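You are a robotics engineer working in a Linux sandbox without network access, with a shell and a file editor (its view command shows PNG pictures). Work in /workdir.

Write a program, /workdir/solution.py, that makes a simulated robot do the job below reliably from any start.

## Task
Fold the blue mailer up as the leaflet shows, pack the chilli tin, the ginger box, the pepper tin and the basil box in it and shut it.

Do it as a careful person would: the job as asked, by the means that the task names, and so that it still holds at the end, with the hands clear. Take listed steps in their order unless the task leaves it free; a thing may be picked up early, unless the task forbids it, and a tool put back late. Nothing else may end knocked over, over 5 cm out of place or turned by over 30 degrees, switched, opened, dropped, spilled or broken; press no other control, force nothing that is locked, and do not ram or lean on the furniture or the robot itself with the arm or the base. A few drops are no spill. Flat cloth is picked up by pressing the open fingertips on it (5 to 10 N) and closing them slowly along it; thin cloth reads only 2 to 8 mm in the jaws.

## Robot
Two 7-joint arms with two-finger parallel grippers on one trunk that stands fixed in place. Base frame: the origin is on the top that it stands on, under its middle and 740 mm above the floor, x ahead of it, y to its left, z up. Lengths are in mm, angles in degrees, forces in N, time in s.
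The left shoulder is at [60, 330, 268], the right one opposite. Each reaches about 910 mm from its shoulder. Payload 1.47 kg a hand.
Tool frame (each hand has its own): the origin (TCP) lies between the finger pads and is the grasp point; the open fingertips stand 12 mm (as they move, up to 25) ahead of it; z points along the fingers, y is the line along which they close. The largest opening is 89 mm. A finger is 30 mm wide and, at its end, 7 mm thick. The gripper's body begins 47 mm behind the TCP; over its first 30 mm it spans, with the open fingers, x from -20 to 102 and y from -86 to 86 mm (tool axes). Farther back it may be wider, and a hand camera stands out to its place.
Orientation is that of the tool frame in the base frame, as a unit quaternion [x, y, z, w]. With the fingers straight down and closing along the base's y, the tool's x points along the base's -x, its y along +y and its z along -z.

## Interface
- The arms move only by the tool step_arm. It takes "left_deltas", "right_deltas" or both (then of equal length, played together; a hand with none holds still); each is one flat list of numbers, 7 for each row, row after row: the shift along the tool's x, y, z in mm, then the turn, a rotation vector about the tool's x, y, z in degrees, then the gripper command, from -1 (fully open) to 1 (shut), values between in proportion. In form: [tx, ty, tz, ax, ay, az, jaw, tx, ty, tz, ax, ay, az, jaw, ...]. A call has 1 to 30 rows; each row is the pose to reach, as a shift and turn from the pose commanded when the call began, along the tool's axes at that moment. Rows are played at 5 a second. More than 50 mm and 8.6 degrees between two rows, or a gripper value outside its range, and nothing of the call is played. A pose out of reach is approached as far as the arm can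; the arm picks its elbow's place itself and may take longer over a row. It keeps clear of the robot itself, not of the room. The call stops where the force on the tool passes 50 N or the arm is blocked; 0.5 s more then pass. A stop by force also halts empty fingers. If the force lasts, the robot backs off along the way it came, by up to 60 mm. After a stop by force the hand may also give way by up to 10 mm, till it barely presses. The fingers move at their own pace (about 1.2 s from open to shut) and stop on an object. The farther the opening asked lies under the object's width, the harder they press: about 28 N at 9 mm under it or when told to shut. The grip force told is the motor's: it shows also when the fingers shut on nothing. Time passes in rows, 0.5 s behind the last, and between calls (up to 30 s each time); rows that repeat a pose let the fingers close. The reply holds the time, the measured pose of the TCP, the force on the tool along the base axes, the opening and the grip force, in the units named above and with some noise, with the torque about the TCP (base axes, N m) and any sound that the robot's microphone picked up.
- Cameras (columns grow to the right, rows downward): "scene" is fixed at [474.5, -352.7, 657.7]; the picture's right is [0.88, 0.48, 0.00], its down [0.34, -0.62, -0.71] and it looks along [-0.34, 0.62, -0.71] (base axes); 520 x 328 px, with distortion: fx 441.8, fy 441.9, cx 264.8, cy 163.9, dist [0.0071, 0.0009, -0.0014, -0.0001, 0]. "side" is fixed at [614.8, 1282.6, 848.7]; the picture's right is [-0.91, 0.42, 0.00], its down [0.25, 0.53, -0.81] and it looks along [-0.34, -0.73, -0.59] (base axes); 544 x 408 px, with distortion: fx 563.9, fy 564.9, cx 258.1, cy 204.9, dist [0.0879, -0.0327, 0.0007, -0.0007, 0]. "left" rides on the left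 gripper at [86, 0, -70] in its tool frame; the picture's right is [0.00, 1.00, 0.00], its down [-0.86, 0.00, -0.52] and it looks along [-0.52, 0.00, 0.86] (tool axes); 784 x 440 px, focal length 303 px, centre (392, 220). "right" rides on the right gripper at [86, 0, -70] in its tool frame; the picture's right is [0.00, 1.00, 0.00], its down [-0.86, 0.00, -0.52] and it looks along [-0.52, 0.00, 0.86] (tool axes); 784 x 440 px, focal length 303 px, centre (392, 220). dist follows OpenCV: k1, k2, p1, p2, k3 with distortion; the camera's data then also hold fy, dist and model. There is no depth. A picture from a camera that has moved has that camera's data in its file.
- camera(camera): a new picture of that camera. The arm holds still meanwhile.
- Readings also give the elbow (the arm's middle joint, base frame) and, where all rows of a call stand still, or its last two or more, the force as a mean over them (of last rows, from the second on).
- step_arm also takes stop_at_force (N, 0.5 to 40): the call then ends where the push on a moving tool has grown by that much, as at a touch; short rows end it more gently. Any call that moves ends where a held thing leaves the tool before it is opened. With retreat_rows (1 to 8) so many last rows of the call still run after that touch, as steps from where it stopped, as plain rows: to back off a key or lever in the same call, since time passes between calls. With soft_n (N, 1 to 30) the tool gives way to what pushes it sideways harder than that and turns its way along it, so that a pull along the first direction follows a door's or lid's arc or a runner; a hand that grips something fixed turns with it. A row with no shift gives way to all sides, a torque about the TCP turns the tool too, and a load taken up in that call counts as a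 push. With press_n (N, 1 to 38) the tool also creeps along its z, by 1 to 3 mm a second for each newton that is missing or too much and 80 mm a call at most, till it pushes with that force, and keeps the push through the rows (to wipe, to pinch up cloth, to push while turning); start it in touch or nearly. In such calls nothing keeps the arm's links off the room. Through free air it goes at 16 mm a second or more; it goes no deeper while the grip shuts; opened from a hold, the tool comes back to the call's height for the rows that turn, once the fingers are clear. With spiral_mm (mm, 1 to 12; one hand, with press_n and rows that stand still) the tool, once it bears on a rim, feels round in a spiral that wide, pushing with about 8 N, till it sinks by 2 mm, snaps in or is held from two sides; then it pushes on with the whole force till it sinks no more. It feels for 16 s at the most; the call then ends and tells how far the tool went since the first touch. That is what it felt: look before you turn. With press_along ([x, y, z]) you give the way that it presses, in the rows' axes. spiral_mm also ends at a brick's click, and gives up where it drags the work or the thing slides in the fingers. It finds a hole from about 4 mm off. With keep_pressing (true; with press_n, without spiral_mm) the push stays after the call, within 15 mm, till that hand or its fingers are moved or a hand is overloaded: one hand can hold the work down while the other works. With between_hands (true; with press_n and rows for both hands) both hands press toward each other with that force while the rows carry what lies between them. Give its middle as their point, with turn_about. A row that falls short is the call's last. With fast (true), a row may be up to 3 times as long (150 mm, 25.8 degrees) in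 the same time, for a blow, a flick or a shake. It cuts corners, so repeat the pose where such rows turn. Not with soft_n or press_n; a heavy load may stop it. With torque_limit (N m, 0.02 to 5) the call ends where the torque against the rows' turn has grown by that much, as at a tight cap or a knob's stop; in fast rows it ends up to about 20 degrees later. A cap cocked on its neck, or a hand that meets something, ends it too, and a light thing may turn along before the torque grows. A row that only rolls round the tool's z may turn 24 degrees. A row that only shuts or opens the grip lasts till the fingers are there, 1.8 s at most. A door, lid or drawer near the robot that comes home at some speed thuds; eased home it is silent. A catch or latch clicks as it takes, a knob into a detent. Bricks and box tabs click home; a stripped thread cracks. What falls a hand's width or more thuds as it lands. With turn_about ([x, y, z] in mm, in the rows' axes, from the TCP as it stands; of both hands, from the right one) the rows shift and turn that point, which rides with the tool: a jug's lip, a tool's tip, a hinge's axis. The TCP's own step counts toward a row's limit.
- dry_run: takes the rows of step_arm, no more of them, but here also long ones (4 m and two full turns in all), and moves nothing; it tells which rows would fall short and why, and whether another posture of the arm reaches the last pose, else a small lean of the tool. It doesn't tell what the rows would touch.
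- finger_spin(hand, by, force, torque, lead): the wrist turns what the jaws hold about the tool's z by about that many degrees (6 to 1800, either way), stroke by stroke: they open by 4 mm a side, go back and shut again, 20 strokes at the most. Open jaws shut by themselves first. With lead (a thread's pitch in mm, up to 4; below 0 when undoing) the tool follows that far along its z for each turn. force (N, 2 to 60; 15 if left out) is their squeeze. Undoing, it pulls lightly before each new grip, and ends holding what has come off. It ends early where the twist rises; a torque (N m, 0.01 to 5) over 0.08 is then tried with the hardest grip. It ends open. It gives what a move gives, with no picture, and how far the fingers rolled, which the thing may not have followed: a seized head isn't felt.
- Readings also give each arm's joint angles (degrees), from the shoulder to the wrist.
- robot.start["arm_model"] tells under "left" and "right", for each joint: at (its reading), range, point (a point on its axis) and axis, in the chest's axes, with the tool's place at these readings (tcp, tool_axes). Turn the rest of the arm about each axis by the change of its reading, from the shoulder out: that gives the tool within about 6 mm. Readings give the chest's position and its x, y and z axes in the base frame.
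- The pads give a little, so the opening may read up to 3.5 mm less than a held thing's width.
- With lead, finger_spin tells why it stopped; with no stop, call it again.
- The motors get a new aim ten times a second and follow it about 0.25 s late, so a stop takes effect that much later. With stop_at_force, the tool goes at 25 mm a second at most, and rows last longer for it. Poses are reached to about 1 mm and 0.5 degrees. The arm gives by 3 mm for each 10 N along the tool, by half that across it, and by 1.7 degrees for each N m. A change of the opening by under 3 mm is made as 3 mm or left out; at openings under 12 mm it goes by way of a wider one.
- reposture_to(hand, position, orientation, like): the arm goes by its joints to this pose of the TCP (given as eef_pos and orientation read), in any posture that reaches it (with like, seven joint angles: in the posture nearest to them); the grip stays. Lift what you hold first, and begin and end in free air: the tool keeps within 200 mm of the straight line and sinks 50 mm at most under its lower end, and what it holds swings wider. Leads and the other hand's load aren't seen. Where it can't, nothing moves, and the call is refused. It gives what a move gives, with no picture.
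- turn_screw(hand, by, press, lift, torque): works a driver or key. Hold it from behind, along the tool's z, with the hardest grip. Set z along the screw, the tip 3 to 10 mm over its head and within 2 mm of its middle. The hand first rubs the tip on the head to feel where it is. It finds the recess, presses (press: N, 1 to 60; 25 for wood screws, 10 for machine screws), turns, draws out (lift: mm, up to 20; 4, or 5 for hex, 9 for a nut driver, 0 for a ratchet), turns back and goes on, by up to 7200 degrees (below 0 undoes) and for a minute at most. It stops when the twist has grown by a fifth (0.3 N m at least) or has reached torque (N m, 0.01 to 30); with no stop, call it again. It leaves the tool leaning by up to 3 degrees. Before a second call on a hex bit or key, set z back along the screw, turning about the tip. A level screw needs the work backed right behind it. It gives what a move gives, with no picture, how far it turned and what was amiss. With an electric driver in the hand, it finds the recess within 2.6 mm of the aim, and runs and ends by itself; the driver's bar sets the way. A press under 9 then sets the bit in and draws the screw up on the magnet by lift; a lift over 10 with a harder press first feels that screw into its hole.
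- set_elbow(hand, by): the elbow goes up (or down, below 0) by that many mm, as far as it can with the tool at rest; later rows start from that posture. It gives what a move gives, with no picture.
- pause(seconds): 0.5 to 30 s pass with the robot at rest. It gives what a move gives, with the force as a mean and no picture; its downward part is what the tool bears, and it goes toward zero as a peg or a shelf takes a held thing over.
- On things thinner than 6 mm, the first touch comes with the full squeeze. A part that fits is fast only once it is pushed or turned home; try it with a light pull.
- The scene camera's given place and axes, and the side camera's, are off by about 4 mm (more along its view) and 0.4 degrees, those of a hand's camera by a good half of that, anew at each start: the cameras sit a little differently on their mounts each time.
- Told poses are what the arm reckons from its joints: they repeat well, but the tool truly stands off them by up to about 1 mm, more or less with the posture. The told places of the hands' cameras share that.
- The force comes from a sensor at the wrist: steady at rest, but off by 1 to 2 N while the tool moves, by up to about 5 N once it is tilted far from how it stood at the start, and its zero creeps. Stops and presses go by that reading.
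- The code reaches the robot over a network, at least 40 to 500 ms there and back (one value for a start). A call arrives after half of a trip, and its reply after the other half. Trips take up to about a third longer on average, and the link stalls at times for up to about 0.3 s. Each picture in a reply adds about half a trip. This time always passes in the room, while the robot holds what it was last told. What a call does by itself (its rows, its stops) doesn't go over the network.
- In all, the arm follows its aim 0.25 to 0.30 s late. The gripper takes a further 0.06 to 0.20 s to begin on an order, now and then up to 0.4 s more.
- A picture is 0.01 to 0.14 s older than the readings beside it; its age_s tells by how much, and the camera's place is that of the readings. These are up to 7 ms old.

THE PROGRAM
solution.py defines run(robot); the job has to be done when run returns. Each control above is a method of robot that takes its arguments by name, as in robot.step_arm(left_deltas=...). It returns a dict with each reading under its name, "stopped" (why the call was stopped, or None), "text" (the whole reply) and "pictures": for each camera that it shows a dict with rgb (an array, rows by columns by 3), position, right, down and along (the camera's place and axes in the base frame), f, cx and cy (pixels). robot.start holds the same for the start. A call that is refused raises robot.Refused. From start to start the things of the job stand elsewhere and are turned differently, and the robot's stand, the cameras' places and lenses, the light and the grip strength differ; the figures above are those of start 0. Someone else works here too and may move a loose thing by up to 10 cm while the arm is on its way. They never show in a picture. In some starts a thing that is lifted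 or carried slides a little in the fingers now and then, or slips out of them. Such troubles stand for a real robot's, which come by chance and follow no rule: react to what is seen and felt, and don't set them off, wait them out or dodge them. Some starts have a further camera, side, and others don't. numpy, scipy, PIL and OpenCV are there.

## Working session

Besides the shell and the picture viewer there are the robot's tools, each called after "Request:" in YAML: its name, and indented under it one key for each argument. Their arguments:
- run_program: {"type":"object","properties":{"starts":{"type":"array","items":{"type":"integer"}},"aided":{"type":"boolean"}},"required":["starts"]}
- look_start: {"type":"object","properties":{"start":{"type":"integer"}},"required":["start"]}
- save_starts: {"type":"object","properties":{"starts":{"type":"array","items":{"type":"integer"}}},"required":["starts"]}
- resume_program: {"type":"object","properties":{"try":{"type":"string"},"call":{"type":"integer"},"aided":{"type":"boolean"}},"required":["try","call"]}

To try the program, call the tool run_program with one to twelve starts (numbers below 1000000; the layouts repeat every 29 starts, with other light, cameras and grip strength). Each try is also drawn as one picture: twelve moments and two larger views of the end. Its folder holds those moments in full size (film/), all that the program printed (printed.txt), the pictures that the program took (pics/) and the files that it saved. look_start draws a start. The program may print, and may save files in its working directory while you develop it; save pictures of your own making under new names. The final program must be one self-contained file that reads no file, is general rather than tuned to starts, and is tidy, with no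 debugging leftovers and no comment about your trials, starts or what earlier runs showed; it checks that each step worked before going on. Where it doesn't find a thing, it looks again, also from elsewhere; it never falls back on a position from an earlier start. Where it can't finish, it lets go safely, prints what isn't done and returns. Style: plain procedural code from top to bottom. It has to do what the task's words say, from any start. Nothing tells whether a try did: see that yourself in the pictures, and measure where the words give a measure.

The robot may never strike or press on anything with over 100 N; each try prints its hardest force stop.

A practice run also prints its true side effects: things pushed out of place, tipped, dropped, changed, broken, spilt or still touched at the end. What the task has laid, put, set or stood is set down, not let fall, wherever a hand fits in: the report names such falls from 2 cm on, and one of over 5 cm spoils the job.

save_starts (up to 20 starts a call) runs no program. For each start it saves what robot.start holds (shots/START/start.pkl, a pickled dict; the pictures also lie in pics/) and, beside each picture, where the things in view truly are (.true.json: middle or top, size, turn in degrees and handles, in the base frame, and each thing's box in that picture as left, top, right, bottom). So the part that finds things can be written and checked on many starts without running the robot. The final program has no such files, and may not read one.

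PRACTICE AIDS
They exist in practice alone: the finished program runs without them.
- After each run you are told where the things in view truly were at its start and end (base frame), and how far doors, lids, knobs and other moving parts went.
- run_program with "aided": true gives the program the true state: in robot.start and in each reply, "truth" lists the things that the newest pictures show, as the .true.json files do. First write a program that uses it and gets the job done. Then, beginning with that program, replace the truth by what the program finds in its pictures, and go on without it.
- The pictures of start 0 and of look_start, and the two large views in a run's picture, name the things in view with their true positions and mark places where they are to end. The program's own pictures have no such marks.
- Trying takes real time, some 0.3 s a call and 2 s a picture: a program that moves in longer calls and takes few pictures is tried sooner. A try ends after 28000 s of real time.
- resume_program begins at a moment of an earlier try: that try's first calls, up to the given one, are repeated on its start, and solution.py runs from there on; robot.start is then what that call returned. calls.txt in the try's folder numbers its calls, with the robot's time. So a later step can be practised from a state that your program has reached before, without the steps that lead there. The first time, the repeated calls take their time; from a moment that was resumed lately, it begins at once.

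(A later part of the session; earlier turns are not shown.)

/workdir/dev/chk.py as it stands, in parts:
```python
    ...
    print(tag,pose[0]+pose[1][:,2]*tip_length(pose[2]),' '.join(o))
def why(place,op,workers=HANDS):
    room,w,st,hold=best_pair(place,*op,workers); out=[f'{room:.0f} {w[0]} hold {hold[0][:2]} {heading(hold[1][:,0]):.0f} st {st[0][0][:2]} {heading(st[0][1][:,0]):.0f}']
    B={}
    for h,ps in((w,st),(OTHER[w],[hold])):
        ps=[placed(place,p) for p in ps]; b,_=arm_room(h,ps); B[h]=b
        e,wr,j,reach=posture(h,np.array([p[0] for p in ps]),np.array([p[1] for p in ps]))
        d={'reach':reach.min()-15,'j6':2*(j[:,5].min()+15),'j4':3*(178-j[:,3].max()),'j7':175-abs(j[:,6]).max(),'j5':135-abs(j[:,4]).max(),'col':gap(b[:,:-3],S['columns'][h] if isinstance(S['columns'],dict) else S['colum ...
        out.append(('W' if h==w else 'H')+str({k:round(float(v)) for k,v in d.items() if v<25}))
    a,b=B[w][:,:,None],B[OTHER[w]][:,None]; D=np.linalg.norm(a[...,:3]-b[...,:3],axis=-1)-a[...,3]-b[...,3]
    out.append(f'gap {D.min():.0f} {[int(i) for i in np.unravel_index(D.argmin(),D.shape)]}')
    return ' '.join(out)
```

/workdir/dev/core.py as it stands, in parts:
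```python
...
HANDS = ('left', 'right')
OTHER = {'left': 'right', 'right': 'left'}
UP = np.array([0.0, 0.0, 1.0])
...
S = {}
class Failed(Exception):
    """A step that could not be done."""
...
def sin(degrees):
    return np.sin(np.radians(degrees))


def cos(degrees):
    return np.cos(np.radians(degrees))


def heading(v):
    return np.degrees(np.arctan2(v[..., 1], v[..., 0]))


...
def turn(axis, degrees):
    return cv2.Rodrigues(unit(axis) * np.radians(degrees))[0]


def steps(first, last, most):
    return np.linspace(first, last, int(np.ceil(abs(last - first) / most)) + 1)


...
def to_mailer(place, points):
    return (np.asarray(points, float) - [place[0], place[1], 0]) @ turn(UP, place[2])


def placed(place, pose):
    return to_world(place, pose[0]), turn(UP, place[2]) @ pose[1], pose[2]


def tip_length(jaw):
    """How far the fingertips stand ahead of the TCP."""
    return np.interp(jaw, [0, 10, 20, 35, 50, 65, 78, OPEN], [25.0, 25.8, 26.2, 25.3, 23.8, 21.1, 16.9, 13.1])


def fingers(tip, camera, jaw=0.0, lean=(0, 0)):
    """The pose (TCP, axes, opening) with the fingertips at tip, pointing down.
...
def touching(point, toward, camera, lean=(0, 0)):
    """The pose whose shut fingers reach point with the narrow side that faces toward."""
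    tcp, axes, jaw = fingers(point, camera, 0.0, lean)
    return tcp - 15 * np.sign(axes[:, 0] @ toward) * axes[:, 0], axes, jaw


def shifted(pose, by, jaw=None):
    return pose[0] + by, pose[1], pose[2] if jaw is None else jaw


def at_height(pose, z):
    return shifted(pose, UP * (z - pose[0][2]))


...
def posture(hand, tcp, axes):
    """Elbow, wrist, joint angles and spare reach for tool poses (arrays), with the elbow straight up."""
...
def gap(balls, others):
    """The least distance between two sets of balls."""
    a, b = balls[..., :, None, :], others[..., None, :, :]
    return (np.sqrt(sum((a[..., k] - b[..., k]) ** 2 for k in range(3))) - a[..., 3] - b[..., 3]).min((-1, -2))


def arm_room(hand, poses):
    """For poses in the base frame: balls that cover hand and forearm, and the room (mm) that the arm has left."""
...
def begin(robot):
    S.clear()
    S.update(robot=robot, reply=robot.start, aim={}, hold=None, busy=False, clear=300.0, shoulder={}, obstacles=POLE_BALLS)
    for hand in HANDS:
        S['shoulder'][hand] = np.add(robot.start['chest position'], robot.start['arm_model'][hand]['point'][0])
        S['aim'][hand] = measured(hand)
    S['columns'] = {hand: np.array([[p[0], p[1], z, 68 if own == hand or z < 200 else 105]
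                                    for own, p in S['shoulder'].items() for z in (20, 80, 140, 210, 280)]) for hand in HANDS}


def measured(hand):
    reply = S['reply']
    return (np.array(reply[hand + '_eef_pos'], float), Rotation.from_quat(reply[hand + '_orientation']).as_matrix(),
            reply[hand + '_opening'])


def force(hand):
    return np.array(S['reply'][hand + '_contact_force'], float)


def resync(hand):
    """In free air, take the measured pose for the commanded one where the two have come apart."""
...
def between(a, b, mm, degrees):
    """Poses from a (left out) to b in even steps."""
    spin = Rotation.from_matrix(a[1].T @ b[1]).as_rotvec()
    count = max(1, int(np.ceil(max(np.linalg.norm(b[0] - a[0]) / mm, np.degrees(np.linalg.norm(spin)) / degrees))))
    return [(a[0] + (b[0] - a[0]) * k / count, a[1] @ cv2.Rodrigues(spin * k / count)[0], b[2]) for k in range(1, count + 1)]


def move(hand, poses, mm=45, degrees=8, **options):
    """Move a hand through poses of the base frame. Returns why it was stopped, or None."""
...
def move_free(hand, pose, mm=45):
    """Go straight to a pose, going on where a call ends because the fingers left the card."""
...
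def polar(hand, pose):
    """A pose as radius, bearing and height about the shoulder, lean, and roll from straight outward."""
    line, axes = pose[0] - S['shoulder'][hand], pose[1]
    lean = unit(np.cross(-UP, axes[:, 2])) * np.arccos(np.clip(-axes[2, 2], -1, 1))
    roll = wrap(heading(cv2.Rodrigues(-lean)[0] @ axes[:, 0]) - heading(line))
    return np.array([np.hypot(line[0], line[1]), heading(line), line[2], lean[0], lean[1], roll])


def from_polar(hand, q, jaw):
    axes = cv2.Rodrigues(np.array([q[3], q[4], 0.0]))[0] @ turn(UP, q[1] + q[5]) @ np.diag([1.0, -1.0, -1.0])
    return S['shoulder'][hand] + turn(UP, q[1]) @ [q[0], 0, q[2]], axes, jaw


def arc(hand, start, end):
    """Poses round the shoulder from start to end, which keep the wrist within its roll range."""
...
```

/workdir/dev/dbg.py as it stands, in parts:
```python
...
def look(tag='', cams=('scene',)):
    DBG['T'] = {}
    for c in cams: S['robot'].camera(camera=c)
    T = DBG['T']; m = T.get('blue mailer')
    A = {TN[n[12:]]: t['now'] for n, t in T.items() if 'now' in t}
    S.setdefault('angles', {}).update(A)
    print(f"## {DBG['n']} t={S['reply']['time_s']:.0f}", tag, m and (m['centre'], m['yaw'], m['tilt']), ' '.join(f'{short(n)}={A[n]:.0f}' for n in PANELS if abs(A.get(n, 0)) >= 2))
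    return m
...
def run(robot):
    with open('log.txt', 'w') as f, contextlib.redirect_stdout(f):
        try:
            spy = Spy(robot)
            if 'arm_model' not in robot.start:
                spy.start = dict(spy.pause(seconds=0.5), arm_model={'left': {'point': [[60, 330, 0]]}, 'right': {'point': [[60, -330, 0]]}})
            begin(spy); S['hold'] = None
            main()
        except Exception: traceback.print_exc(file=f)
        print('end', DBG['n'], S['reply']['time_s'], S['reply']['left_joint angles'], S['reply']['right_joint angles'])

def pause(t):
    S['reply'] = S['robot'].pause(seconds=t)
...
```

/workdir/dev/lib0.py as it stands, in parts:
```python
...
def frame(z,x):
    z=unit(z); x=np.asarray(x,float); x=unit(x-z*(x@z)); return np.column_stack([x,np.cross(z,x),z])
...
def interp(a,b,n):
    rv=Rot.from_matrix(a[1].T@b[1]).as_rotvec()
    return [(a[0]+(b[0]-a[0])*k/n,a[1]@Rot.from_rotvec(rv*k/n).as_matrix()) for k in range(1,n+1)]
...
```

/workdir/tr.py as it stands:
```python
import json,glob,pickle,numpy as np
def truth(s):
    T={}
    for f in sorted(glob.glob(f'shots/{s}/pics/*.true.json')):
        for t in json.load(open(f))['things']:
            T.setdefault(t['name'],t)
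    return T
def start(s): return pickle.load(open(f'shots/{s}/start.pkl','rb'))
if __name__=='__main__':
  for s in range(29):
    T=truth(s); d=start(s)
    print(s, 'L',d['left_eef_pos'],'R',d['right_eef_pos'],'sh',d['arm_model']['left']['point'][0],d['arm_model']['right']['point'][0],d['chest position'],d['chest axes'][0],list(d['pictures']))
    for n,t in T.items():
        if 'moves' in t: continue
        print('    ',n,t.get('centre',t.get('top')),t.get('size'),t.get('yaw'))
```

View /workdir/runs/018_start31/film.png

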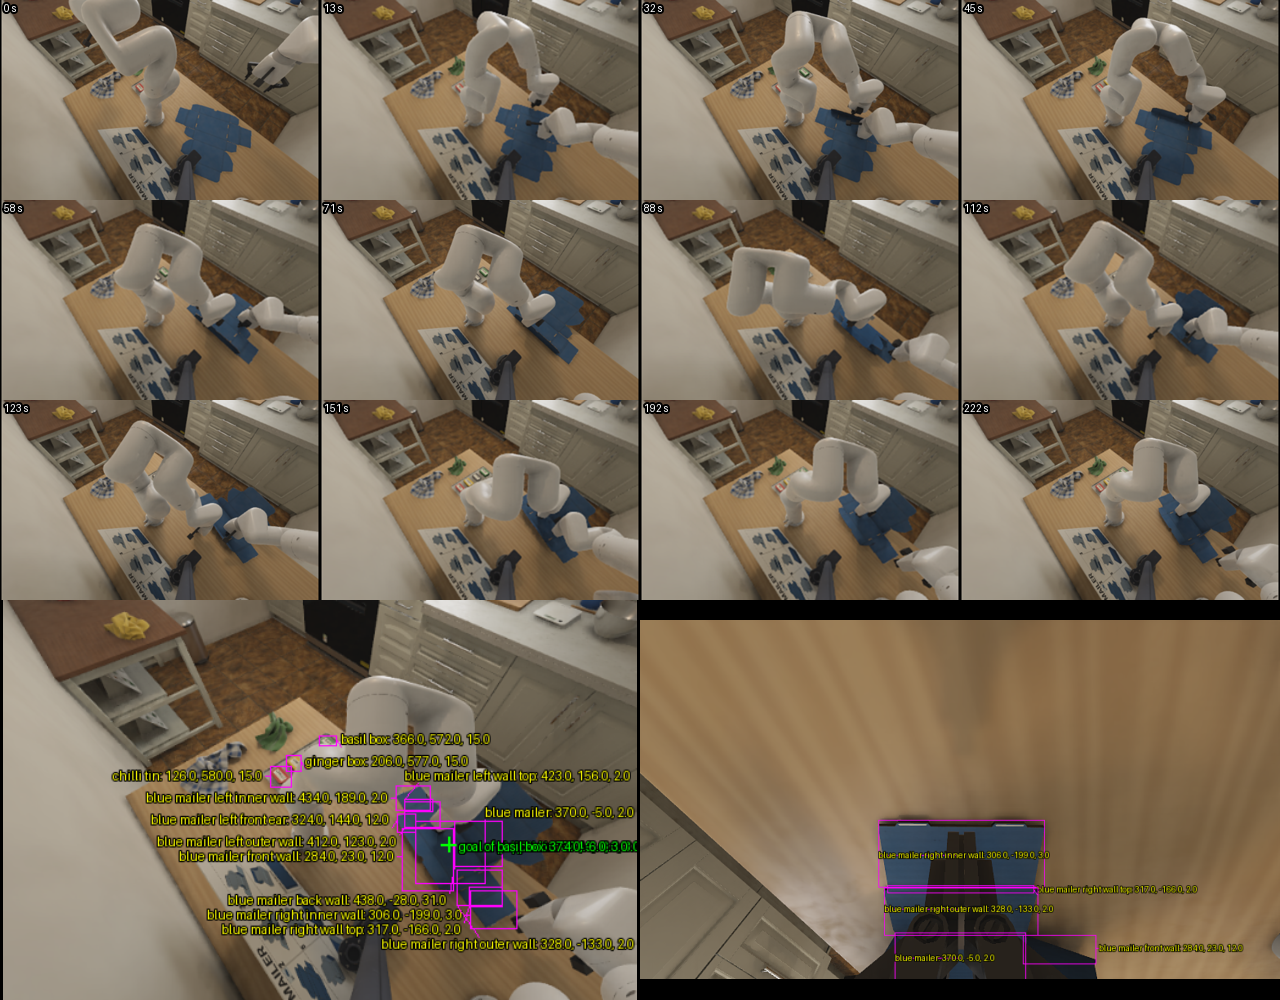

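```bash
cd /workdir; python - <<'E'
import json,tr
T=tr.truth(2)
for n,t in T.items(): print(n,{k:v for k,v in t.items() if k not in('name','box')})
d=tr.start(2); print(d['text']); print(d['arm_model'])
E
cat runs/018_start31/printed.txt
```

```text
blue mailer {'centre': [296.0, 37.0, 2.0], 'size': [206.0, 123.0, 3.0], 'yaw': 117.0, 'tilt': 0, 'foot_top_z': [0.0, 3.0]}
chilli tin {'centre': [126.0, 580.0, 15.0], 'size': [70.0, 48.0, 22.0], 'yaw': -92.0, 'tilt': 0, 'foot_top_z': [4.0, 26.0]}
blue mailer inside {'top': [292.0, 35.0, 3.0], 'size': [162.0, 96.0], 'yaw': 117.0}
ginger box {'centre': [206.0, 577.0, 15.0], 'size': [75.0, 48.0, 22.0], 'yaw': -92.0, 'tilt': 0, 'foot_top_z': [4.0, 26.0]}
pepper tin {'centre': [286.0, 575.0, 15.0], 'size': [70.0, 48.0, 22.0], 'yaw': -92.0, 'tilt': 0, 'foot_top_z': [4.0, 26.0]}
basil box {'centre': [366.0, 572.0, 15.0], 'size': [75.0, 48.0, 22.0], 'yaw': -92.0, 'tilt': 0, 'foot_top_z': [4.0, 26.0]}
blue checked towel {'centre': [-26.0, 793.0, 16.0], 'corners': [[108.0, 782.0, 1.0], [63.0, 856.0, 5.0], [-173.0, 796.0, 15.0], [-64.0, 656.0, 1.0]], 'top_z': 59.0, 'own_corners': [[108.0, 782.0, 1.0], [63.0, 856.0, 5.0], [-166.0, 781.0, 3.0], [-64.0, 656.0, 1.0]], 'lies_open': 0.3}
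blue mailer left front ear {'centre': [435.0, -35.0, 2.0], 'handles': [[442.0, -57.0, 2.0]], 'moves': 'turns', 'axis': [-0.89, -0.45, 0.0], 'pivot': [425.0, -10.0, 2.0], 'now': -0.0, 'shut_open': [90.0, 0.0]}
blue mailer front wall {'centre': [378.0, 79.0, 2.0], 'moves': 'turns', 'axis': [0.45, -0.89, 0.0], 'pivot': [351.0, 64.0, 2.0], 'now': 0.0, 'shut_open': [90.0, 0.0]}
blue mailer left outer wall {'centre': [357.0, -84.0, 2.0], 'moves': 'turns', 'axis': [-0.89, -0.45, 0.0], 'pivot': [342.0, -55.0, 2.0], 'now': 0.0, 'shut_open': [90.0, 0.0]}
green napkin {'centre': [253.0, 786.0, 18.0], 'corners': [[327.0, 762.0, 6.0], [293.0, 891.0, 10.0], [157.0, 781.0, 51.0], [176.0, 704.0, 13.0]], 'top_z': 60.0, 'own_corners': [[283.0, 770.0, 1.0], [293.0, 891.0, 10.0], [157.0, 781.0, 51.0], [183.0, 709.0, 1.0]], 'lies_open': 0.3}
blue mailer left wall top {'centre': [373.0, -115.0, 2.0], 'moves': 'turns', 'axis': [-0.89, -0.45, 0.0], 'pivot': [371.0, -112.0, 2.0], 'now': 0.0, 'shut_open': [90.0, 0.0]}
blue mailer left inner wall {'centre': [388.0, -145.0, 2.0], 'handles': [[399.0, -166.0, 2.0]], 'moves': 'turns', 'axis': [-0.89, -0.45, 0.0], 'pivot': [374.0, -118.0, 2.0], 'now': 0.0, 'shut_open': [90.0, 0.0]}
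blue mailer right front ear {'centre': [320.0, 192.0, 2.0], 'handles': [[306.0, 210.0, 2.0]], 'moves': 'turns', 'axis': [0.89, 0.45, 0.0], 'pivot': [334.0, 168.0, 2.0], 'now': -0.0, 'shut_open': [90.0, 0.0]}
white parts tray {'centre': [246.0, 576.0, 6.0], 'size': [130.0, 330.0, 12.0], 'yaw': -92.0, 'tilt': 0, 'foot_top_z': [0.0, 12.0]}
blue mailer left back ear {'centre': [272.0, -118.0, 2.0], 'handles': [[285.0, -136.0, 2.0]], 'moves': 'turns', 'axis': [-0.89, -0.45, 0.0], 'pivot': [257.0, -95.0, 2.0], 'now': 0.0, 'shut_open': [90.0, 0.0]}
time_s: 0.0
left_eef_pos: [67.8, 730.4, 253.8]
left_orientation: [-0.001, 1.0, 0.0, 0.0]
left_contact_force: [0.0, 0.0, 0.0]
left_torque: [0.0, 0.0, 0.0]
left_opening: 88.8
left_grip_force: 0.1
left_joint angles: [-87.4, -14.2, -1.3, 127.5, -0.4, 66.7, 91.5]
left_elbow: [58.0, 309.2, 564.8]
right_eef_pos: [461.0, 38.6, 257.1]
right_orientation: [0.0, 1.0, 0.0, 0.0]
right_contact_force: [0.0, 0.0, 0.0]
right_torque: [0.0, 0.0, 0.0]
right_opening: 88.8
right_grip_force: 0.0
right_joint angles: [36.6, 13.6, 6.8, 95.2, -1.7, 71.3, -136.2]
right_elbow: [151.9, -254.0, 541.2]
chest position: [0.1, 0.0, 267.9]
chest axes: [[1.0, -0.0002, 0.0], [0.0002, 1.0, 0.0], [0.0, 0.0, 1.0]]
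head pan, tilt: [40.6, 56.6]
{'left': {'at': [-87.44, -14.17, -1.34, 127.47, -0.38, 66.66, 91.53], 'range': [[-175.0, 175.0], [-116.0, 118.0], [-175.0, 175.0], [-3.0, 181.0], [-175.0, 175.0], [-95.0, 178.0], [-175.0, 175.0]], 'point': [[60.0, 330.0, 0.0], [60.0, 330.0, 0.0], [56.8, 258.4, 284.1], [57.8, 309.2, 297.0], [65.8, 654.4, 232.6], [65.8, 654.4, 232.6], [67.7, 730.4, 135.7]], 'axis': [[0.0, 0.0, -1.0], [-0.999, 0.0447, 0.0], [0.0109, 0.2445, -0.9696], [-0.9997, 0.022, -0.0057], [-0.0225, -0.9181, 0.3956], [-0.9997, 0.0247, 0.0003], [0.0003, -0.0006, 1.0]], 'slides': [False, False, False, False, False, False, False], 'tcp': [67.6, 730.5, -14.1], 'tool_axes': [[-1.0, -0.002, 0.0003], [-0.002, 1.0, 0.0006], [-0.0003, 0.0006, -1.0]]}, 'right': {'at': [36.63, 13.63, 6.78, 95.2, -1.69, 71.27, -136.24], 'range': [[-175.0, 175.0], [-116.0, 118.0], [-175.0, 175.0], [-3.0, 181.0], [-175.0, 175.0], [-95.0, 178.0], [-175.0, 175.0]], 'point': [[60.0, -330.0, 0.0], [60.0, -330.0, 0.0], [115.4, -288.8, 284.8], [152.4, -253.6, 272.5], [406.2, -13.7, 235.9], [406.2, -13.7, 235.9], [461.1, 38.9, 138.9]], 'axis': [[0.0, 0.0, 1.0], [-0.5966, 0.8025, 0.0], [0.1891, 0.1406, 0.9718], [-0.6845, 0.7285, 0.0278], [0.684, 0.655, -0.3211], [-0.6917, 0.7222, -0.0001], [0.0001, 0.0, -1.0]], 'slides': [False, False, False, False, False, False, False], 'tcp': [461.1, 38.9, -10.9], 'tool_axes': [[-1.0, 0.0001, -0.0001], [0.0001, 1.0, 0.0], [0.0001, 0.0, -1.0]]}}
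```

```bash
cd /workdir; cp dev/ops.py dev/ops_old.py; cat > dev/ops.py <<'E'


def path_room(hand, poses):
    balls = arm_room(hand, poses)[0]
    other = arm_room(OTHER[hand], [S['aim'][OTHER[hand]]])[0]
    return min(gap(balls, other).min(), gap(balls, S['obstacles']).min(), gap(balls[:, :-3], S['columns'][hand]).min())


def route(hand, above, over):
    """Stops on a way round the shoulder between two raised poses, and the room that it leaves to spare."""
    a, b = polar(hand, above), polar(hand, over)
    wanted, best = min(20, path_room(hand, [above]) - 3, max(0, path_room(hand, [over]) - 3)), None
    for aside in (0, 15, -15, 30, -30, 50, -50, 75):
        away = np.array([0, aside if hand == 'left' else -aside, 0, 0, 0, 0])
        stops = [above] + [from_polar(hand, q + away, over[2]) for q in (a, b) if aside] + [over]
        room = path_room(hand, [p for first, last in zip(stops, stops[1:]) for p in arc(hand, first, last)]) - wanted
        if best is None or room > best[0] + 1:
            best = room, stops
        if room >= 0:
            break
    return best


def swing(hand, pose):
    """Go to a raised pose by the joints, which brings the elbow straight up again. Tells whether it went."""
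    try:
        S['reply'] = S['robot'].reposture_to(hand=hand, position=pose[0].tolist(), like=posture(hand, *pose[:2])[2].tolist(),
                                             orientation=Rotation.from_matrix(pose[1]).as_quat().tolist())
    except S['robot'].Refused as refusal:
        print('   refused', refusal)  # DEV
        return False
    S['aim'][hand] = (measured(hand) if S['reply']['stopped'] else pose)[:2] + S['aim'][hand][2:]
    return not S['reply']['stopped']


def hurry(hand, poses):
    stopped = move(hand, poses, 140, 25, fast=True) if poses else None
    if stopped:
        raise Failed('the %s arm was stopped on its way: %s' % (hand, stopped))


def travel(hand, pose):
    """Take a hand over everything to a pose of the base frame; the other hand makes way unless it holds something."""
    resync(hand)
    start = S['aim'][hand]
    top = max(S['clear'], min(start[0][2], pose[0][2]))
    above, over = at_height(start, max(top, start[0][2])), at_height(pose, max(top, pose[0][2]))
    up = between(start, above, 90, 8) + [above] if above[0][2] > start[0][2] + 1 else []
    down = [over] + between(over, pose, 60, 8)
    room, stops = route(hand, above, over)
    if not S['hold'][OTHER[hand]] and (room < 0 or path_room(hand, up + down) < 10):
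        park(OTHER[hand])
        room, stops = route(hand, above, over)
    change = abs(polar(hand, over) - polar(hand, above))
    if abs(S['reply'][hand + '_joint angles'][2]) + change[1] / 2 + change[5] / 4 > 25:
        hurry(hand, up[:-1])
        up = []
        while len(stops) > 1 and swing(hand, stops[1]):
            stops = stops[1:]
        stops[0] = S['aim'][hand]
    hurry(hand, up + [p for first, last in zip(stops, stops[1:]) for p in arc(hand, first, last)] + down)


def park(hand):
    """Take a hand up and out to its own side."""
    q, side = polar(hand, S['aim'][hand]), 1 if hand == 'left' else -1
    hold, S['hold'][OTHER[hand]] = S['hold'][OTHER[hand]], 'waiting'
    travel(hand, from_polar(hand, [360, side * max(5, side * q[1]), max(S['clear'], 200) - S['shoulder'][hand][2], 0, 0,
                                   np.clip(q[5], -130, 130)], S['aim'][hand][2]))
    S['hold'][OTHER[hand]] = hold


def rise(hand):
    resync(hand)
    hurry(hand, between(S['aim'][hand], at_height(S['aim'][hand], S['clear']), 90, 8))


# ---------------------------------------------------------------- two hands at the mailer

def best_plan(place, jobs, holds, workers=HANDS):
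    """How to do some jobs under one hold, as (room, worker, hold, strokes).

    Each job is a list of strokes that would do it; holds are the poses in which the other hand could hold the mailer.
    """
    strokes = [stroke for job in jobs for stroke in job]
    samples = [placed(place, stroke[k]) for stroke in strokes for k in np.linspace(0, len(stroke) - 1, 6).round().astype(int)]
    best = None
    for worker in workers:
        balls, room = arm_room(worker, samples)
        held, held_room = arm_room(OTHER[worker], [placed(place, pose) for pose in holds])
        rooms = np.broadcast_arrays(gap(balls[:, None], held[None]), room[:, None], held_room[None])
        cost = np.exp(-np.clip(rooms, -300, 300) / 12).reshape(3, len(strokes), 6, len(holds)).max(2).sum(0)
        costs = np.split(cost, np.cumsum([len(job) for job in jobs])[:-1])
        k = np.argmin(sum(c.min(0) for c in costs))
        room = -12 * np.log(max(c[:, k].min() for c in costs))
        if best is None or room > best[0]:
            best = room, worker, holds[k], [job[c[:, k].argmin()] for job, c in zip(jobs, costs)]
    return best


def reach(hand, pose):
    """Bring a hand down to a pose of the mailer's frame from straight above."""
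    travel(hand, placed(S['place'], pose))


def follow(hand, poses, mm=8, degrees=4, **options):
    return move(hand, [placed(S['place'], pose) for pose in poses], mm, degrees, **options)


def here(hand):
    """The measured pose of a hand in the mailer's frame."""
    tcp, axes, _ = measured(hand)
    return to_mailer(S['place'], tcp), turn(UP, -S['place'][2]) @ axes, S['aim'][hand][2]


def aimed(hand):
    """The commanded pose of a hand in the mailer's frame."""
    tcp, axes, jaw = S['aim'][hand]
    return to_mailer(S['place'], tcp), turn(UP, -S['place'][2]) @ axes, jaw


def dwell(seconds=4):
    """Let a crease set."""
    S['reply'] = S['robot'].pause(seconds=seconds)


def press_down(hand, pose, newtons=22):
    """Pin the card to the table with the fingertips."""
    reach(hand, shifted(pose, 25 * UP))
    resync(hand)
    follow(hand, [shifted(pose, 3 * UP)], 8)
    move(hand, [S['aim'][hand]] * 5, press_n=newtons, press_along=(-S['aim'][hand][1][2]).tolist(), **S.get('kp', {}))
    S['hold'][hand] = 'press'


def pinch(hand, grip, wall=90):
    """Take the front wall, which stands at that angle; the outer finger sets it upright."""
    def opened(jaw):
        return shifted(grip, [0, min(0, 8 - jaw / 2), tip_length(jaw) - tip_length(0)], jaw)

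    wide = 28 + 62.5 * cos(wall - 6)
    reach(hand, shifted(opened(wide), 60 * UP))
    resync(hand)
    follow(hand, [opened(wide)] + [opened(jaw) for jaw in steps(wide, 0, 9)] + [grip] * 2, 15)
    S['hold'][hand] = 'pinch'


def let_go(hand):
    if S['hold'][hand] == 'press':
        move_free(hand, shifted(S['aim'][hand], 22 * UP), 12)
    elif S['hold'][hand] == 'pinch':
        move_free(hand, shifted(S['aim'][hand], 0, 24))
    S['hold'][hand] = None


def floor_holds(us, vs, cameras=(0, 90, 180, 270)):
    return [fingers([u, v, 3], camera) for u in us for v in vs for camera in cameras]


def front_grips(us=(-72, -40, 40, 72), z=14):
    return [fingers([u, -61.5, z], camera) for u in us for camera in (0, 180)]


def raising(crease, way, length, camera, angles, below=18, lag=(-1, 0)):
    """Poses in which the fingers' narrow side carries the free edge of a panel round its crease."""
    way, poses = np.array([way[0], way[1], 0.0]), []
    for angle in angles:
        along, out = way * cos(angle) + UP * sin(angle), way * sin(angle) - UP * cos(angle)
        point = np.array([crease[0], crease[1], 1.5]) + 1.5 * out + length * along
        point -= np.interp(angle, lag, [0, below]) * (UP if angle < 90 else along)
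        poses.append(touching(point, -way, camera))
    return poses


LIFT = np.r_[0:28:2, 28:46:3, 46:120:6]


def lift_edge(hand, stroke, way, newtons, bite):
    """Get a flat panel off the table: push on its cut edge and carry it up by friction."""
    way, edge = np.array([way[0], way[1], 0.0]), shifted(stroke[0], [6 * way[0], 6 * way[1], 0])
    reach(hand, shifted(edge, 20 * UP))
    resync(hand)
    follow(hand, between(aimed(hand), shifted(edge, 4 * UP), 5, 8) + [shifted(edge, z * UP) for z in steps(2.5, -6, 1.5)], stop_at_force=3)
    level = aimed(hand)[0][2] * UP
    count = np.searchsorted(LIFT, bite) + 1
    follow(hand, [shifted(pose, 4 * way + level) for pose in stroke[:1] * 6 + stroke[:count]], press_n=newtons,
           press_along=(-edge[1].T @ way).tolist())
    look('bite', (hand,))  # DEV
    outward = turn(UP, S['place'][2]) @ way
    tcp = S['aim'][hand][0]
    S['aim'][hand] = shifted(S['aim'][hand], outward * ((measured(hand)[0] - tcp - force(hand) / 1.55) @ outward))
    extra = aimed(hand)[0] - stroke[count - 1][0]
    print('   extra', extra)  # DEV
    follow(hand, [shifted(pose, extra * np.interp(angle, [42, 80], [1, 0])) for angle, pose in zip(LIFT[count:], stroke[count:])], 15)


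def front_lift():
    strokes = [raising((u, -61.5), (0, -1), 62.5, camera, LIFT, 18, (38, 70)) for u in (-25, 25) for camera in (90, 270)]
    return [strokes], floor_holds((-45, 0, 45), (44,))


def back_crease(grips):
    strokes = [[shifted(grip, [0, 123 * (1 - cos(a)), 123 * sin(a)], 0.0) for a in steps(0, 72, 6)] for grip in grips]
    return [strokes], floor_holds((-80, -40, 0, 40, 80), (103,), (0, 90, 180))


def back_fold(last=147):
    strokes = [raising((u, 61.5), (0, 1), 239, camera, steps(22, last, 6), 30) for u in (-50, 0, 50) for camera in (90, 270)]
    return [strokes], floor_holds((214,), (0,), (0,)) + floor_holds((-214,), (0,), (180,))


def ear_strokes(s, end, last=156):
    """end is -1 for the front ear and 1 for the back one, where the hand leans out from under the lid."""
    strokes = []
    for camera in [90 - 90 * s] + ([270 + 45 * s, 270] if end < 0 else []):
        stroke, axes = [], turn(UP, camera)
        for angle in steps(0, last, 8):
            along, out = np.array([s * cos(angle), -end * sin(angle), 0]), np.array([s * sin(angle), end * cos(angle), 0])
            lean = (s * np.interp(angle, [65, 115], [30, 0]), -np.interp(angle, [20, 90, 146], [0, 10, 18])) if end > 0 else (0, 0)
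            corner = axes @ ([15, 12, 0] * np.tanh((4 * out + along * (angle < 20)) @ axes))
            stroke.append(fingers([s * 100, end * 62.5 + 1, 22] + 41 * along + 1.5 * out + corner, camera, 0.0, lean))
        lead = [[s * 35, 32, 0], [0, 25, 0]] if end > 0 else [[0, -14, 0]]
        strokes.append([shifted(stroke[0], by) for by in lead] + stroke)
    return strokes


def strip_strokes(s):
    return [raising((s * 103.2, -12), (s, 0), 130.8, camera, LIFT[LIFT < 102], 26, (38, 70)) for camera in (0, 180)]


def roll_strokes(s):
    """The inner finger folds the strip up and over, the outer one keeps the outer wall upright."""
    tips = [(103.2 + 131 * cos(a) + 15, 131 * sin(a) - 24, None) for a in steps(36, 90, 6)]
    tips += [(100 - 46 * sin(a) + 7 + 10 * cos(a) ** 2, 66.2 + 40 * cos(a), None) for a in steps(9, 90, 9)]
    tips += [(60, 54, 111), (60, 48, 106), (63, 40, 106), (70, 33, 106), (78, 29, 106), (86, 28, 106)]
    stroke = []
    for inner, z, outer in tips:
        outer = outer or inner + 55
        stroke.append(fingers([s * (inner + outer) / 2, -8, z], 270, outer - inner))
    return [stroke]


def side_fold(s):
    return [ear_strokes(s, 1), ear_strokes(s, -1), strip_strokes(s), roll_strokes(s)], front_grips((-72 * s, -40 * s))
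E
sed -i "s/hold=None, busy=False, /hold=dict.fromkeys(HANDS), /" dev/core.py
sed -i "s/begin(spy); S\['hold'\] = None/begin(spy)/" dev/dbg.py
python - <<'E'
import re
s=open('/workdir/dev/chk.py').read()
s=s[:s.index('def why')]+'''def why(place,op,workers=HANDS):
    room,w,hold,sts=best_plan(place,*op,workers); out=[f'{room:.0f} {w[0]} hold {hold[0][:2]} {heading(hold[1][:,0]):.0f}']
    def lim(h,ps):
        ps=[placed(place,p) for p in ps]; b,_=arm_room(h,ps)
        e,wr,j,reach=posture(h,np.array([p[0] for p in ps]),np.array([p[1] for p in ps]))
        d={'reach':reach.min()-15,'j6':2*(j[:,5].min()+15),'j4':3*(178-j[:,3].max()),'j7':175-abs(j[:,6]).max(),'j5':135-abs(j[:,4]).max(),'col':gap(b[:,:-3],S['columns'][h]).min(),'obs':gap(b,S['obstacles']).min()}
        return b,str({k:round(float(v)) for k,v in d.items() if v<25})
    H,t=lim(OTHER[w],[hold]); out[0]+=t
    for st in sts:
        B,t=lim(w,st); a,b=B[:,:,None],H[:,None]; D=np.linalg.norm(a[...,:3]-b[...,:3],axis=-1)-a[...,3]-b[...,3]
        out.append(f'st {st[0][0][:2]} {heading(st[0][1][:,0]):.0f} {t} gap {D.min():.0f} {[int(i) for i in np.unravel_index(D.argmin(),D.shape)]}')
    return '\\n      '.join(out)
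'''
open('/workdir/dev/chk.py','w').write(s)
E
cat > dev/c1.py <<'E'
exec(open('dev/chk.py').read())
begin(types.SimpleNamespace(start=tr.start(2)))
ops={'crease':back_crease(front_grips()),'back':back_fold(),'side':side_fold(1)}
for place in((240,0,-90),(290,0,-90),(320,0,-90),(290,0,90),(400,0,-90),(320,-140,-90)):
    print(place)
    for k,o in ops.items(): print('  ',k,why(place,o))
E
python dev/c1.py; grep -il drag dev/e*.py; for r in 003 004 006 007; do echo $r; head -c 1500 runs/$r*/printed.txt; done
```

```text
(240, 0, -90)
   crease 20 l hold [ 80. 103.] 90{}
      st [-72.  -61.5] 0 {} gap 24 [12, 9, 14]
   back -28 l hold [214.   0.] 0{'j4': -7, 'col': -28}
      st [-50.  298.7] 90 {} gap 159 [15, 4, 13]
   side -56 r hold [-72.  -61.5] 180{'j7': 20}
      st [199.9 109. ] 0 {'j4': -8, 'j7': 7, 'col': -29} gap 40 [21, 8, 8]
      st [143.3 -95.8] -45 {'j4': -11, 'j7': 2, 'col': -36} gap 27 [21, 6, 8]
      st [249. -12.] 0 {'j4': -23, 'col': -56} gap 71 [29, 8, 11]
      st [251.7  -8. ] -90 {'j4': -14, 'j7': 19, 'col': -44} gap 40 [19, 2, 8]
(290, 0, -90)
   crease 28 l hold [ 80. 103.] 90{}
      st [-72.  -61.5] 180 {} gap 66 [12, 8, 13]
   back 14 l hold [214.   0.] 0{'j4': 19, 'col': 14}
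      st [  0.  298.7] 90 {} gap 109 [15, 4, 13]
   side -13 r hold [-72.  -61.5] 180{}
      st [199.9 109. ] 0 {'j4': 17, 'j7': 15, 'col': 12} gap 40 [21, 8, 8]
      st [143.3 -95.8] -45 {'j4': 4, 'j7': -5, 'col': -12} gap 27 [21, 6, 8]
      st [249. -12.] 0 {'j4': 4, 'col': -10} gap 71 [29, 8, 11]
      st [251.7  -8. ] -90 {'j4': 11, 'j7': 14, 'col': -1} gap 40 [19, 2, 8]
(320, 0, -90)
   crease 32 l hold [ 80. 103.] 90{}
      st [-72.  -61.5] 180 {} gap 65 [12, 8, 14]
   back 34 l hold [214.   0.] 0{}
      st [-50.  298.7] 90 {} gap 159 [15, 4, 13]
   side 2 r hold [-72.  -61.5] 180{}
      st [199.9 109. ] 0 {'j7': 20} gap 40 [21, 8, 8]
      st [150.1 -92. ] -90 {'j4': 13, 'col': 4} gap 35 [21, 4, 8]
      st [249. -12.] 0 {'j4': 21, 'col': 17} gap 71 [29, 8, 11]
      st [251.7  -8. ] -90 {'j7': 12, 'col': 24} gap 40 [19, 2, 8]
(290, 0, 90)
   crease 25 l hold [-40. 103.] 0{}
      st [ 72.  -61.5] 0 {} gap 35 [12, 8, 12]
   back -39 l hold [-214.    0.] 180{'j4': 19, 'col': 14}
      st [ 50.  298.7] -90 {'obs': -38} gap 159 [15, 4, 13]
   side -109 l hold [-72.  -61.5] 180{}
      st [199.9 109. ] 0 {'j4': -60, 'col': -109} gap 40 [21, 8, 8]
      st [150.1 -92. ] -90 {} gap 35 [21, 4, 8]
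      st [249. -12.] 0 {'j4': 17, 'col': 12} gap 71 [29, 8, 11]
      st [251.7  -8. ] -90 {'j4': 19, 'col': 12} gap 40 [19, 2, 8]
(400, 0, -90)
   crease 39 l hold [ 80. 103.] 90{}
      st [-72.  -61.5] 180 {} gap 59 [12, 8, 14]
   back 9 l hold [214.   0.] 0{}
      st [-50.  298.7] -90 {'reach': 9, 'j7': 19} gap 159 [15, 5, 13]
   side 7 r hold [-72.  -61.5] 180{}
      st [199.9 109. ] 0 {} gap 40 [21, 8, 8]
      st [152.4 -89. ] 0 {} gap 27 [21, 8, 8]
      st [249. -12.] 0 {} gap 71 [29, 8, 11]
      st [251.7  -8. ] -90 {'j7': 8} gap 40 [19, 2, 8]
(320, -140, -90)
   crease 20 l hold [ 80. 103.] 90{}
      st [-72.  -61.5] 180 {'j7': 21} gap 43 [12, 8, 14]
   back 36 r hold [-214.    0.] 180{}
      st [-50.  298.7] 90 {} gap 59 [15, 5, 13]
   side -66 r hold [-72.  -61.5] 180{'j7': 21}
      st [199.9 109. ] 0 {'j4': 1, 'col': -15} gap 40 [21, 8, 8]
      st [152.4 -89. ] 0 {'j4': -28, 'col': -66} gap 27 [21, 8, 8]
      st [249. -12.] 0 {'j4': 17, 'col': 11} gap 71 [29, 8, 11]
      st [251.7  -8. ] -90 {'j4': 24, 'j7': -4, 'col': 20} gap 40 [19, 2, 8]
003
[{'name': 'blue mailer', 'centre': [214.0, 170.0, 2.0], 'size': [206.0, 123.0, 3.0], 'yaw': 56.0, 'tilt': 0, 'foot_top_z': [0.0, 3.0]}, {'name': 'chilli tin', 'centre': [342.0, 600.0, 15.0], 'size': [70.0, 48.0, 22.0], 'yaw': 97.0, 'tilt': 0, 'foot_top_z': [4.0, 26.0]}, {'name': 'blue mailer inside', 'top': [211.0, 172.0, 3.0], 'size': [162.0, 96.0], 'yaw': 56.0}, {'name': 'ginger box', 'centre': [262.0, 590.0, 15.0], 'size': [75.0, 48.0, 22.0], 'yaw': 97.0, 'tilt': 0, 'foot_top_z': [4.0, 26.0]}, {'name': 'pepper tin', 'centre': [183.0, 580.0, 15.0], 'size': [70.0, 48.0, 22.0], 'yaw': 97.0, 'tilt': 0, 'foot_top_z': [4.0, 26.0]}, {'name': 'basil box', 'centre': [103.0, 570.0, 15.0], 'size': [75.0, 48.0, 22.0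], 'yaw': 97.0, 'tilt': 0, 'foot_top_z': [4.0, 26.0]}, {'name': 'green napkin', 'centre': [203.0, 836.0, 18.0], 'corners': [[277.0, 812.0, 6.0], [243.0, 941.0, 10.0], [107.0, 831.0, 51.0], [126.0, 754.0, 13.0]], 'top_z': 60.0, 'own_corners': [[233.0, 820.0, 1.0], [243.0, 941.0, 10.0], [107.0, 831.0, 51.0], [133.0, 759.0, 1.0]], 'lies_open': 0.3}, {'name': 'blue checked towel', 'centre': [-76.0, 843.0, 16.0], 'corners': [[58.0, 832.0, 1.0], [13.0, 906.0, 5.0], [-223.0, 846.0, 15.0], [-114.0, 706.0, 1.0]], 'top_z': 59.0, 'own_corners': [[58.0, 832.0, 1.0], [13.0, 906.0, 5.0], [-216.0, 831.0, 3.0], [-114.0, 706.0, 1.0]], 'lies_open': 0.3}, {'name': 'white parts tray', 'centre': [223.0, 585.0, 6.0], 'size': [130.0, 330.0, 12.0], 'yaw': 97.0, 'tilt': 0, 'foot_top_z': [0.0, 12.0]004
t=2.2 right [ 279.7 -199.6  199.5] err [-0.3  0.4 -0.5] 0.4 F [-0.6, -0.2, 0.2] op 0.0  
jaw 0 (24.5, 24.6, 2.7, 0.0, None)
jaw 10 (25.3, 25.3, 2.6, 10.0, None)
jaw 20 (25.5, 25.5, 4.0, 20.0, None)
jaw 35 (24.9, 24.8, 2.3, 34.8, None)
jaw 50 (23.0, 23.0, 3.8, 50.0, None)
jaw 65 (20.3, 20.1, 5.0, 65.2, None)
jaw 78 (16.5, 16.5, 1.5, 78.0, None)
jaw 88.8 (12.3, 12.6, 3.2, 88.8, None)
about y 10 (27.0, 26.9, 1.5, 0.0, None)
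about y 20 (28.2, 28.3, 4.5, 0.0, None)
about y 30 (29.0, 28.8, 3.0, 0.0, None)
about y 45 (28.1, 28.0, 4.0, 0.0, None)
about y 60 (25.6, 25.6, 4.6, 0.0, None)
about y 70 (24.3, 23.8, 3.2, 0.0, None)
about y 80 (40.4, 40.3, 2.7, 0.0, None)
about y -15 (27.5, 27.4, 24.0, 0.0, None)
Traceback (most recent call last):
  File "solution.py", line 86, in run
    print('about y',a,touch(R0@Rot.from_euler('y',-a,degrees=True).as_matrix().T,0,45))
                      ~~~~~^^^^^^^^^^^^^^^^^^^^^^^^^^^^^^^^^^^^^^^^^^^^^^^^^^^^^^^^^^^
  File "solution.py", line 74, in touch
    play({h:[(S[h][0],R,jaw)]*2})
    ~~~~^^^^^^^^^^^^^^^^^^^^^^^^^
  File "solution.py", line 39, in play
    r=S['robot'].step_arm(**args,**kw); note(r)
t=2.8 right [214.4 171.1  27.4] err [0.4 1.1 0.9] 0.3 F [-0.1, 0.0, 0.1] op 80.0  
t=4.8 right [214.1 170.8  18.9] err [0.1 0.8 5.4] 0.3 F [-0.1, 0.1, 0.9] op 80.0 stopped in row 7 (right hand): the force on the tool changed by as much as was asked; the commanded pose now lies on the row's line, as far along as the tool got 
t=7.3 right [225.9 117.   18.1] err [-0.2  3.1 -0.8] 0.7 F [-0.9, 2.8, 6.4] op 81.1  
   ##  ([225.0, 145.0, 2.0], 58.0, 0) {'fw': 0, 'row': 0}
t=10.0 right [238.3  60.5  17.9] err [ 0.3  3.6 -0.2] 0.8 F [-1.0, 2.8, 8.2] op 81.1  
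   ##  ([234.0, 117.0, 2.0], 59.0, 0) {'fw': 0, 'row': 0}
t=12.9 right [250.5   2.7  18.3] err [0.5 2.7 0.4] 0.6 F [-0.7, 2.8, 6.9] op 81.1  
   ##  ([239.0, 87.0, 2.0], 61.0, 0) {'llw': 0}
t=13.8 right [249.   -1.3  71.5] err [  -1.    -1.3 -195. ] 0.3 F [0.1, -0.1, -0.2] op 80.0 stopped in row 2 (right hand): the held thing left the tool; the commanded pose is now the measured one 
   ##  ([239.0, 86.0, 2.0], 61.0, 0) {'llw': 0}
007
t=3.8 left [400.1 299.2 259.9] err [ 0.1 -0.8 -0.1] 0.3 F [0.2, 0.2, 0.1] op 0.0  
t=7.2 left [229.7  93.2 127.9] err [-0.4 -0.3 89. ] 0.3 F [0.2, -1.0, 0.5] op 0.0  
t=8.8 left [229.8  93.5 125. ] err [ -0.3   0.  105.1] 0.3 F [0.1, -1.1, 0.8] op 0.0  
t=9.7 left [229.9  93.4 125.2] err [ -0.2  -0.1 105.3] 0.3 F [0.1, -0.9, 0.8] op 0.0  
t=10.5 right [461.   38.7 257.3] err [ 13.   -8.4 222. ] 117.0 F [0.3, 0.3, -0.2] op 64.0 stopped in row 1 (left hand): the arm was blocked (arm near the robot's body); the commanded pose is now the measured one 
t=11.2 right [460.9  38.6 256.9] err [ 3.2 -2.2 59.3] 29.7 F [0.0, 0.2, 0.1] op 0.4 stopped in row 1 (left hand): the arm was blocked (arm near the robot's body); the commanded pose is now the measured one 
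t=11.9 right [461.   38.6 257. ] err [ 13.   -8.5 231.2] 117.0 F [0.1, -0.2, 0.0] op 0.0 stopped in row 1 (left hand): the arm was blocked (arm near the robot's body); the commanded pose is now the measured one 
t=18.6 right [456.9  39.4 227.8] err [-0.1  0.9  0.4] 0.1 F [-0.1, -0.2, 0.0] op 0.0  
t=25.3 right [453.7  38.7 197.8] err [0.6 0.2 0.1] 0.1 F [-0.2, -0.2, 0.0] op 0.0  
t=32.0 right [449.3  38.7 167.9] err [ 0.2  0.3 -0.2] 0.3 F [-0.1, 0.1, 0.0] op 0.0  
t=38.7 right [445.6  38.6 138.3] err [ 0.4  0.3 -0.1] 0.2 F [-0.1, 0.0, -0.1] op 0.0  
t=45.4 right [441.4  38.8 109.2] err [0.2 0.6 0.4] 0.2 F [0.1, 0.1, 0.2] op 0.0  
t=50.9 right [438.   37.9  89.2] err [ 0.7 -0.3 10. ] 5.6 F [0.1, -0.2, 0.1] op 0.0  
t=52.6 right [4
```

```bash
cd /workdir; cat > dev/c2.py <<'E'
exec(open('dev/chk.py').read())
begin(types.SimpleNamespace(start=tr.start(2)))
o=side_fold(1); t=time.time()
for yaw in (-135,-110,-90,-70,-45,-20,0,30,60,90,135,180):
    print('yaw',yaw)
    for x in (220,260,300,340,400):
        print('  ',x,' '.join('%5.0f%s'%(lambda r:(r[0],r[1][0]))(best_plan((x,y,yaw),*o)) for y in range(-240,241,60)))
print(time.time()-t)
E
python dev/c2.py
```

```text
yaw -135
   220  -126r  -117r  -111r  -109r  -114r   -81l   -73r   -72r   -76r
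   260  -127r  -110r  -111r  -110r   -81r   -47r   -37r   -43r   -39r
   300  -116r  -112r  -106l   -92l   -72r   -31r    -7r   -10r   -11r
   340  -114r  -114r  -108l   -99l   -54r    -7r    -6r    -8r    -9r
   400   -69r   -89r   -83r   -56r   -25r    -1r    -3r    -7r   -12r
yaw -110
   220  -113r  -120r  -107r  -117r  -106r   -71r   -53r   -97r  -104r
   260  -113r  -111r  -110r  -112r  -104r   -51r   -28r   -61r   -76r
   300  -105r  -105r  -103r   -98r   -68r   -27r   -11r   -28r   -36r
   340   -96r   -93r   -63r   -54r   -33r    -5r    -3r    -6r    -9r
   400   -35r   -33r   -14r     4r     4r    -1r    -4r    -5r    -5r
yaw -90
   220  -113r  -114r  -115r  -100r   -75r   -38r   -46r   -97r  -101r
   260  -102r  -101r  -106r   -77r   -37r    -8r   -25r   -65r   -98r
   300   -78r   -91r   -80r   -49r    -7r     7r    -5r   -33r   -57r
   340   -40r   -50r   -41r   -18r     9r    14r     5r    -5r   -20r
   400    -6r    -4r    -4r    -3r     7r    15r    17r    14r    11r
yaw -70
   220  -105r  -104r  -108r   -74l   -39r   -10r   -30r   -83r   -97l
   260   -58r   -71r   -69r   -47r   -18r    -5r   -13r   -57r   -97r
   300   -21r   -33r   -31r   -18r    -8r    -4r    -0r   -28r   -58r
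   340    -8r   -10r   -10r    -8r    -6r    -5r    -0r    -4r   -22r
   400    -7r    -7r    -8r    -8r    -6r    -6r     0r     6r     6r
yaw -45
   220   -62r   -49r   -34r   -20r    -9r    -4r   -12r   -43l   -60l
   260   -33r   -17r    -2r    -8r    -6r    -7r    -7r   -34r   -58l
   300   -27r   -11r     4r     1r    -5r    -7r    -9r   -15r   -44r
   340   -28r   -13r    -0r     1r    -4r    -8r    -8r   -10r   -19r
   400   -29r   -15r    -7r    -7r    -7r    -7r    -8r   -30r   -60r
yaw -20
   220   -73r   -38r   -19r    -7r    -9l    -8l    -2r   -19l   -33l
   260   -57r   -40r   -24r    -5l    -7l     1r     2r   -24l   -37l
   300   -57r   -45r   -29r   -14l    -7r    -1r   -21l   -31l   -42l
   340   -58r   -48r   -34r   -21r   -13r   -21l   -28l   -38l   -48l
   400   -62r   -53r   -41r   -34r   -49r   -43l   -41l   -48l   -57l
yaw 0
   220   -74r   -57r   -45r   -11l    -7l    -8l    -7l    -1l   -15l
   260   -60r   -59r   -26l    -9l     8l    -7l    -0l    -7l   -18l
   300   -59r   -28l   -12l     9l     9l     3l    -2l   -11l   -21l
   340   -60r   -40l    -7l     7l     5l     0l    -6l   -14l   -24l
   400   -64r   -82r   -50l   -21l    -8l    -7l   -11l   -20l   -32l
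yaw 30
   220   -77r   -68r   -35l    -1l    22l    25l     5l    11l     3l
   260   -45l   -32l    -8l    -0l    17l    21l    21l    16l     7l
   300   -14l    -3l    -5l     5l    12l    16l    17l    12l     5l
   340   -24l     6l    -7l    -7l     8l    12l    13l     9l     3l
   400   -60l   -18l    -8l    -7l    -7l     6l     7l     5l    -1l
yaw 60
   220   -47l   -31l    -6l    -7l   -11l    -7l    -8l   -17l   -26l
   260   -11l    -3l     4l    12l     5l    -7l    -7l    -7l    -8l
   300    12l    17l    24l    17l    11l     5l    -7l    -7l    -7l
   340    28l    30l    26l    20l    14l     9l    -7l    -7l    -7l
   400    14l    29l    27l    23l    18l    13l     9l     5l    -7l
yaw 90
   220   -28l   -11l   -24l   -82l  -112l  -107l  -109l   -65l   -71l
   260     1l     3l   -47l   -99l  -112l  -113l   -92l   -40l   -32l
   300    16l    10l   -37l   -86l  -113l  -104l   -63l   -17l     4l
   340    25l    25l   -10l   -46l   -66l   -59l   -31l     6l    21l
   400    30l    32l    26l     8l    -4l    -0l    16l    26l    26l
yaw 135
   220   -50r   -66r   -73l   -69l   -71r   -73r  -111l  -111l  -115l
   260   -39l   -63l   -66l   -55l   -63r   -75r  -109l  -112l  -117l
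   300   -15l   -37l   -39l   -56l   -66r   -81r  -114r  -127l  -109l
   340   -13l   -32l   -35l   -29l   -58l   -90r  -100r  -104l  -103l
   400   -17l    -6l    -7l     1l   -30l   -50l   -74l  -105l  -107l
yaw 180
   220   -70l   -46l   -41r   -62r   -79r   -77r   -77r   -94r  -118l
   260   -95l   -68l   -41l   -41r   -60r   -68r   -73r   -81r  -113r
   300  -109r   -91l   -49l   -47l   -58r   -44l   -61r   -66r   -87r
   340  -112r  -108l   -57l   -47l   -39r   -41l   -46r   -54r   -79r
   400  -112r  -101r   -68l   -58l   -24r   -28r   -31l   -49r   -58r
3.1111295223236084
```

Request:
save_starts:
  starts: [60,89,118,147]

```text
shots/60: start.pkl, pics/000_scene.true.json, pics/000_right.true.json, pics/000_left.true.json, pics/000_side.true.json
shots/89: start.pkl, pics/000_scene.true.json, pics/000_right.true.json, pics/000_left.true.json, pics/000_side.true.json
shots/118: start.pkl, pics/000_scene.true.json, pics/000_right.true.json, pics/000_left.true.json, pics/000_side.true.json
shots/147: start.pkl, pics/000_scene.true.json, pics/000_right.true.json, pics/000_left.true.json, pics/000_side.true.json
```

```bash
cd /workdir; python - <<'E'
import tr
for s in (2,31,60,89,118,147):
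    d=tr.start(s); print(s,d['right_eef_pos'],d['pictures']['scene']['f'],tr.truth(s)['blue mailer']['centre'],tr.truth(s)['blue mailer']['yaw'],list(d['pictures']))
E
```

```text
2 [461.0, 38.6, 257.1] 241.2 [296.0, 37.0, 2.0] 117.0 ['scene', 'right', 'left', 'side']
31 [462.5, 28.4, 311.0] 207.3 [296.0, 37.0, 2.0] 117.0 ['scene', 'right', 'left', 'side']
60 [461.1, 37.0, 237.8] 211.2 [296.0, 37.0, 2.0] 117.0 ['scene', 'right', 'left', 'side']
89 [461.9, 28.1, 295.1] 232.6 [296.0, 37.0, 2.0] 117.0 ['scene', 'right', 'left', 'side']
118 [389.9, 27.7, 337.7] 279.4 [296.0, 37.0, 2.0] 117.0 ['scene', 'right', 'left', 'side']
147 [462.8, 12.6, 325.2] 350.9 [296.0, 37.0, 2.0] 117.0 ['scene', 'right', 'left', 'side']
```

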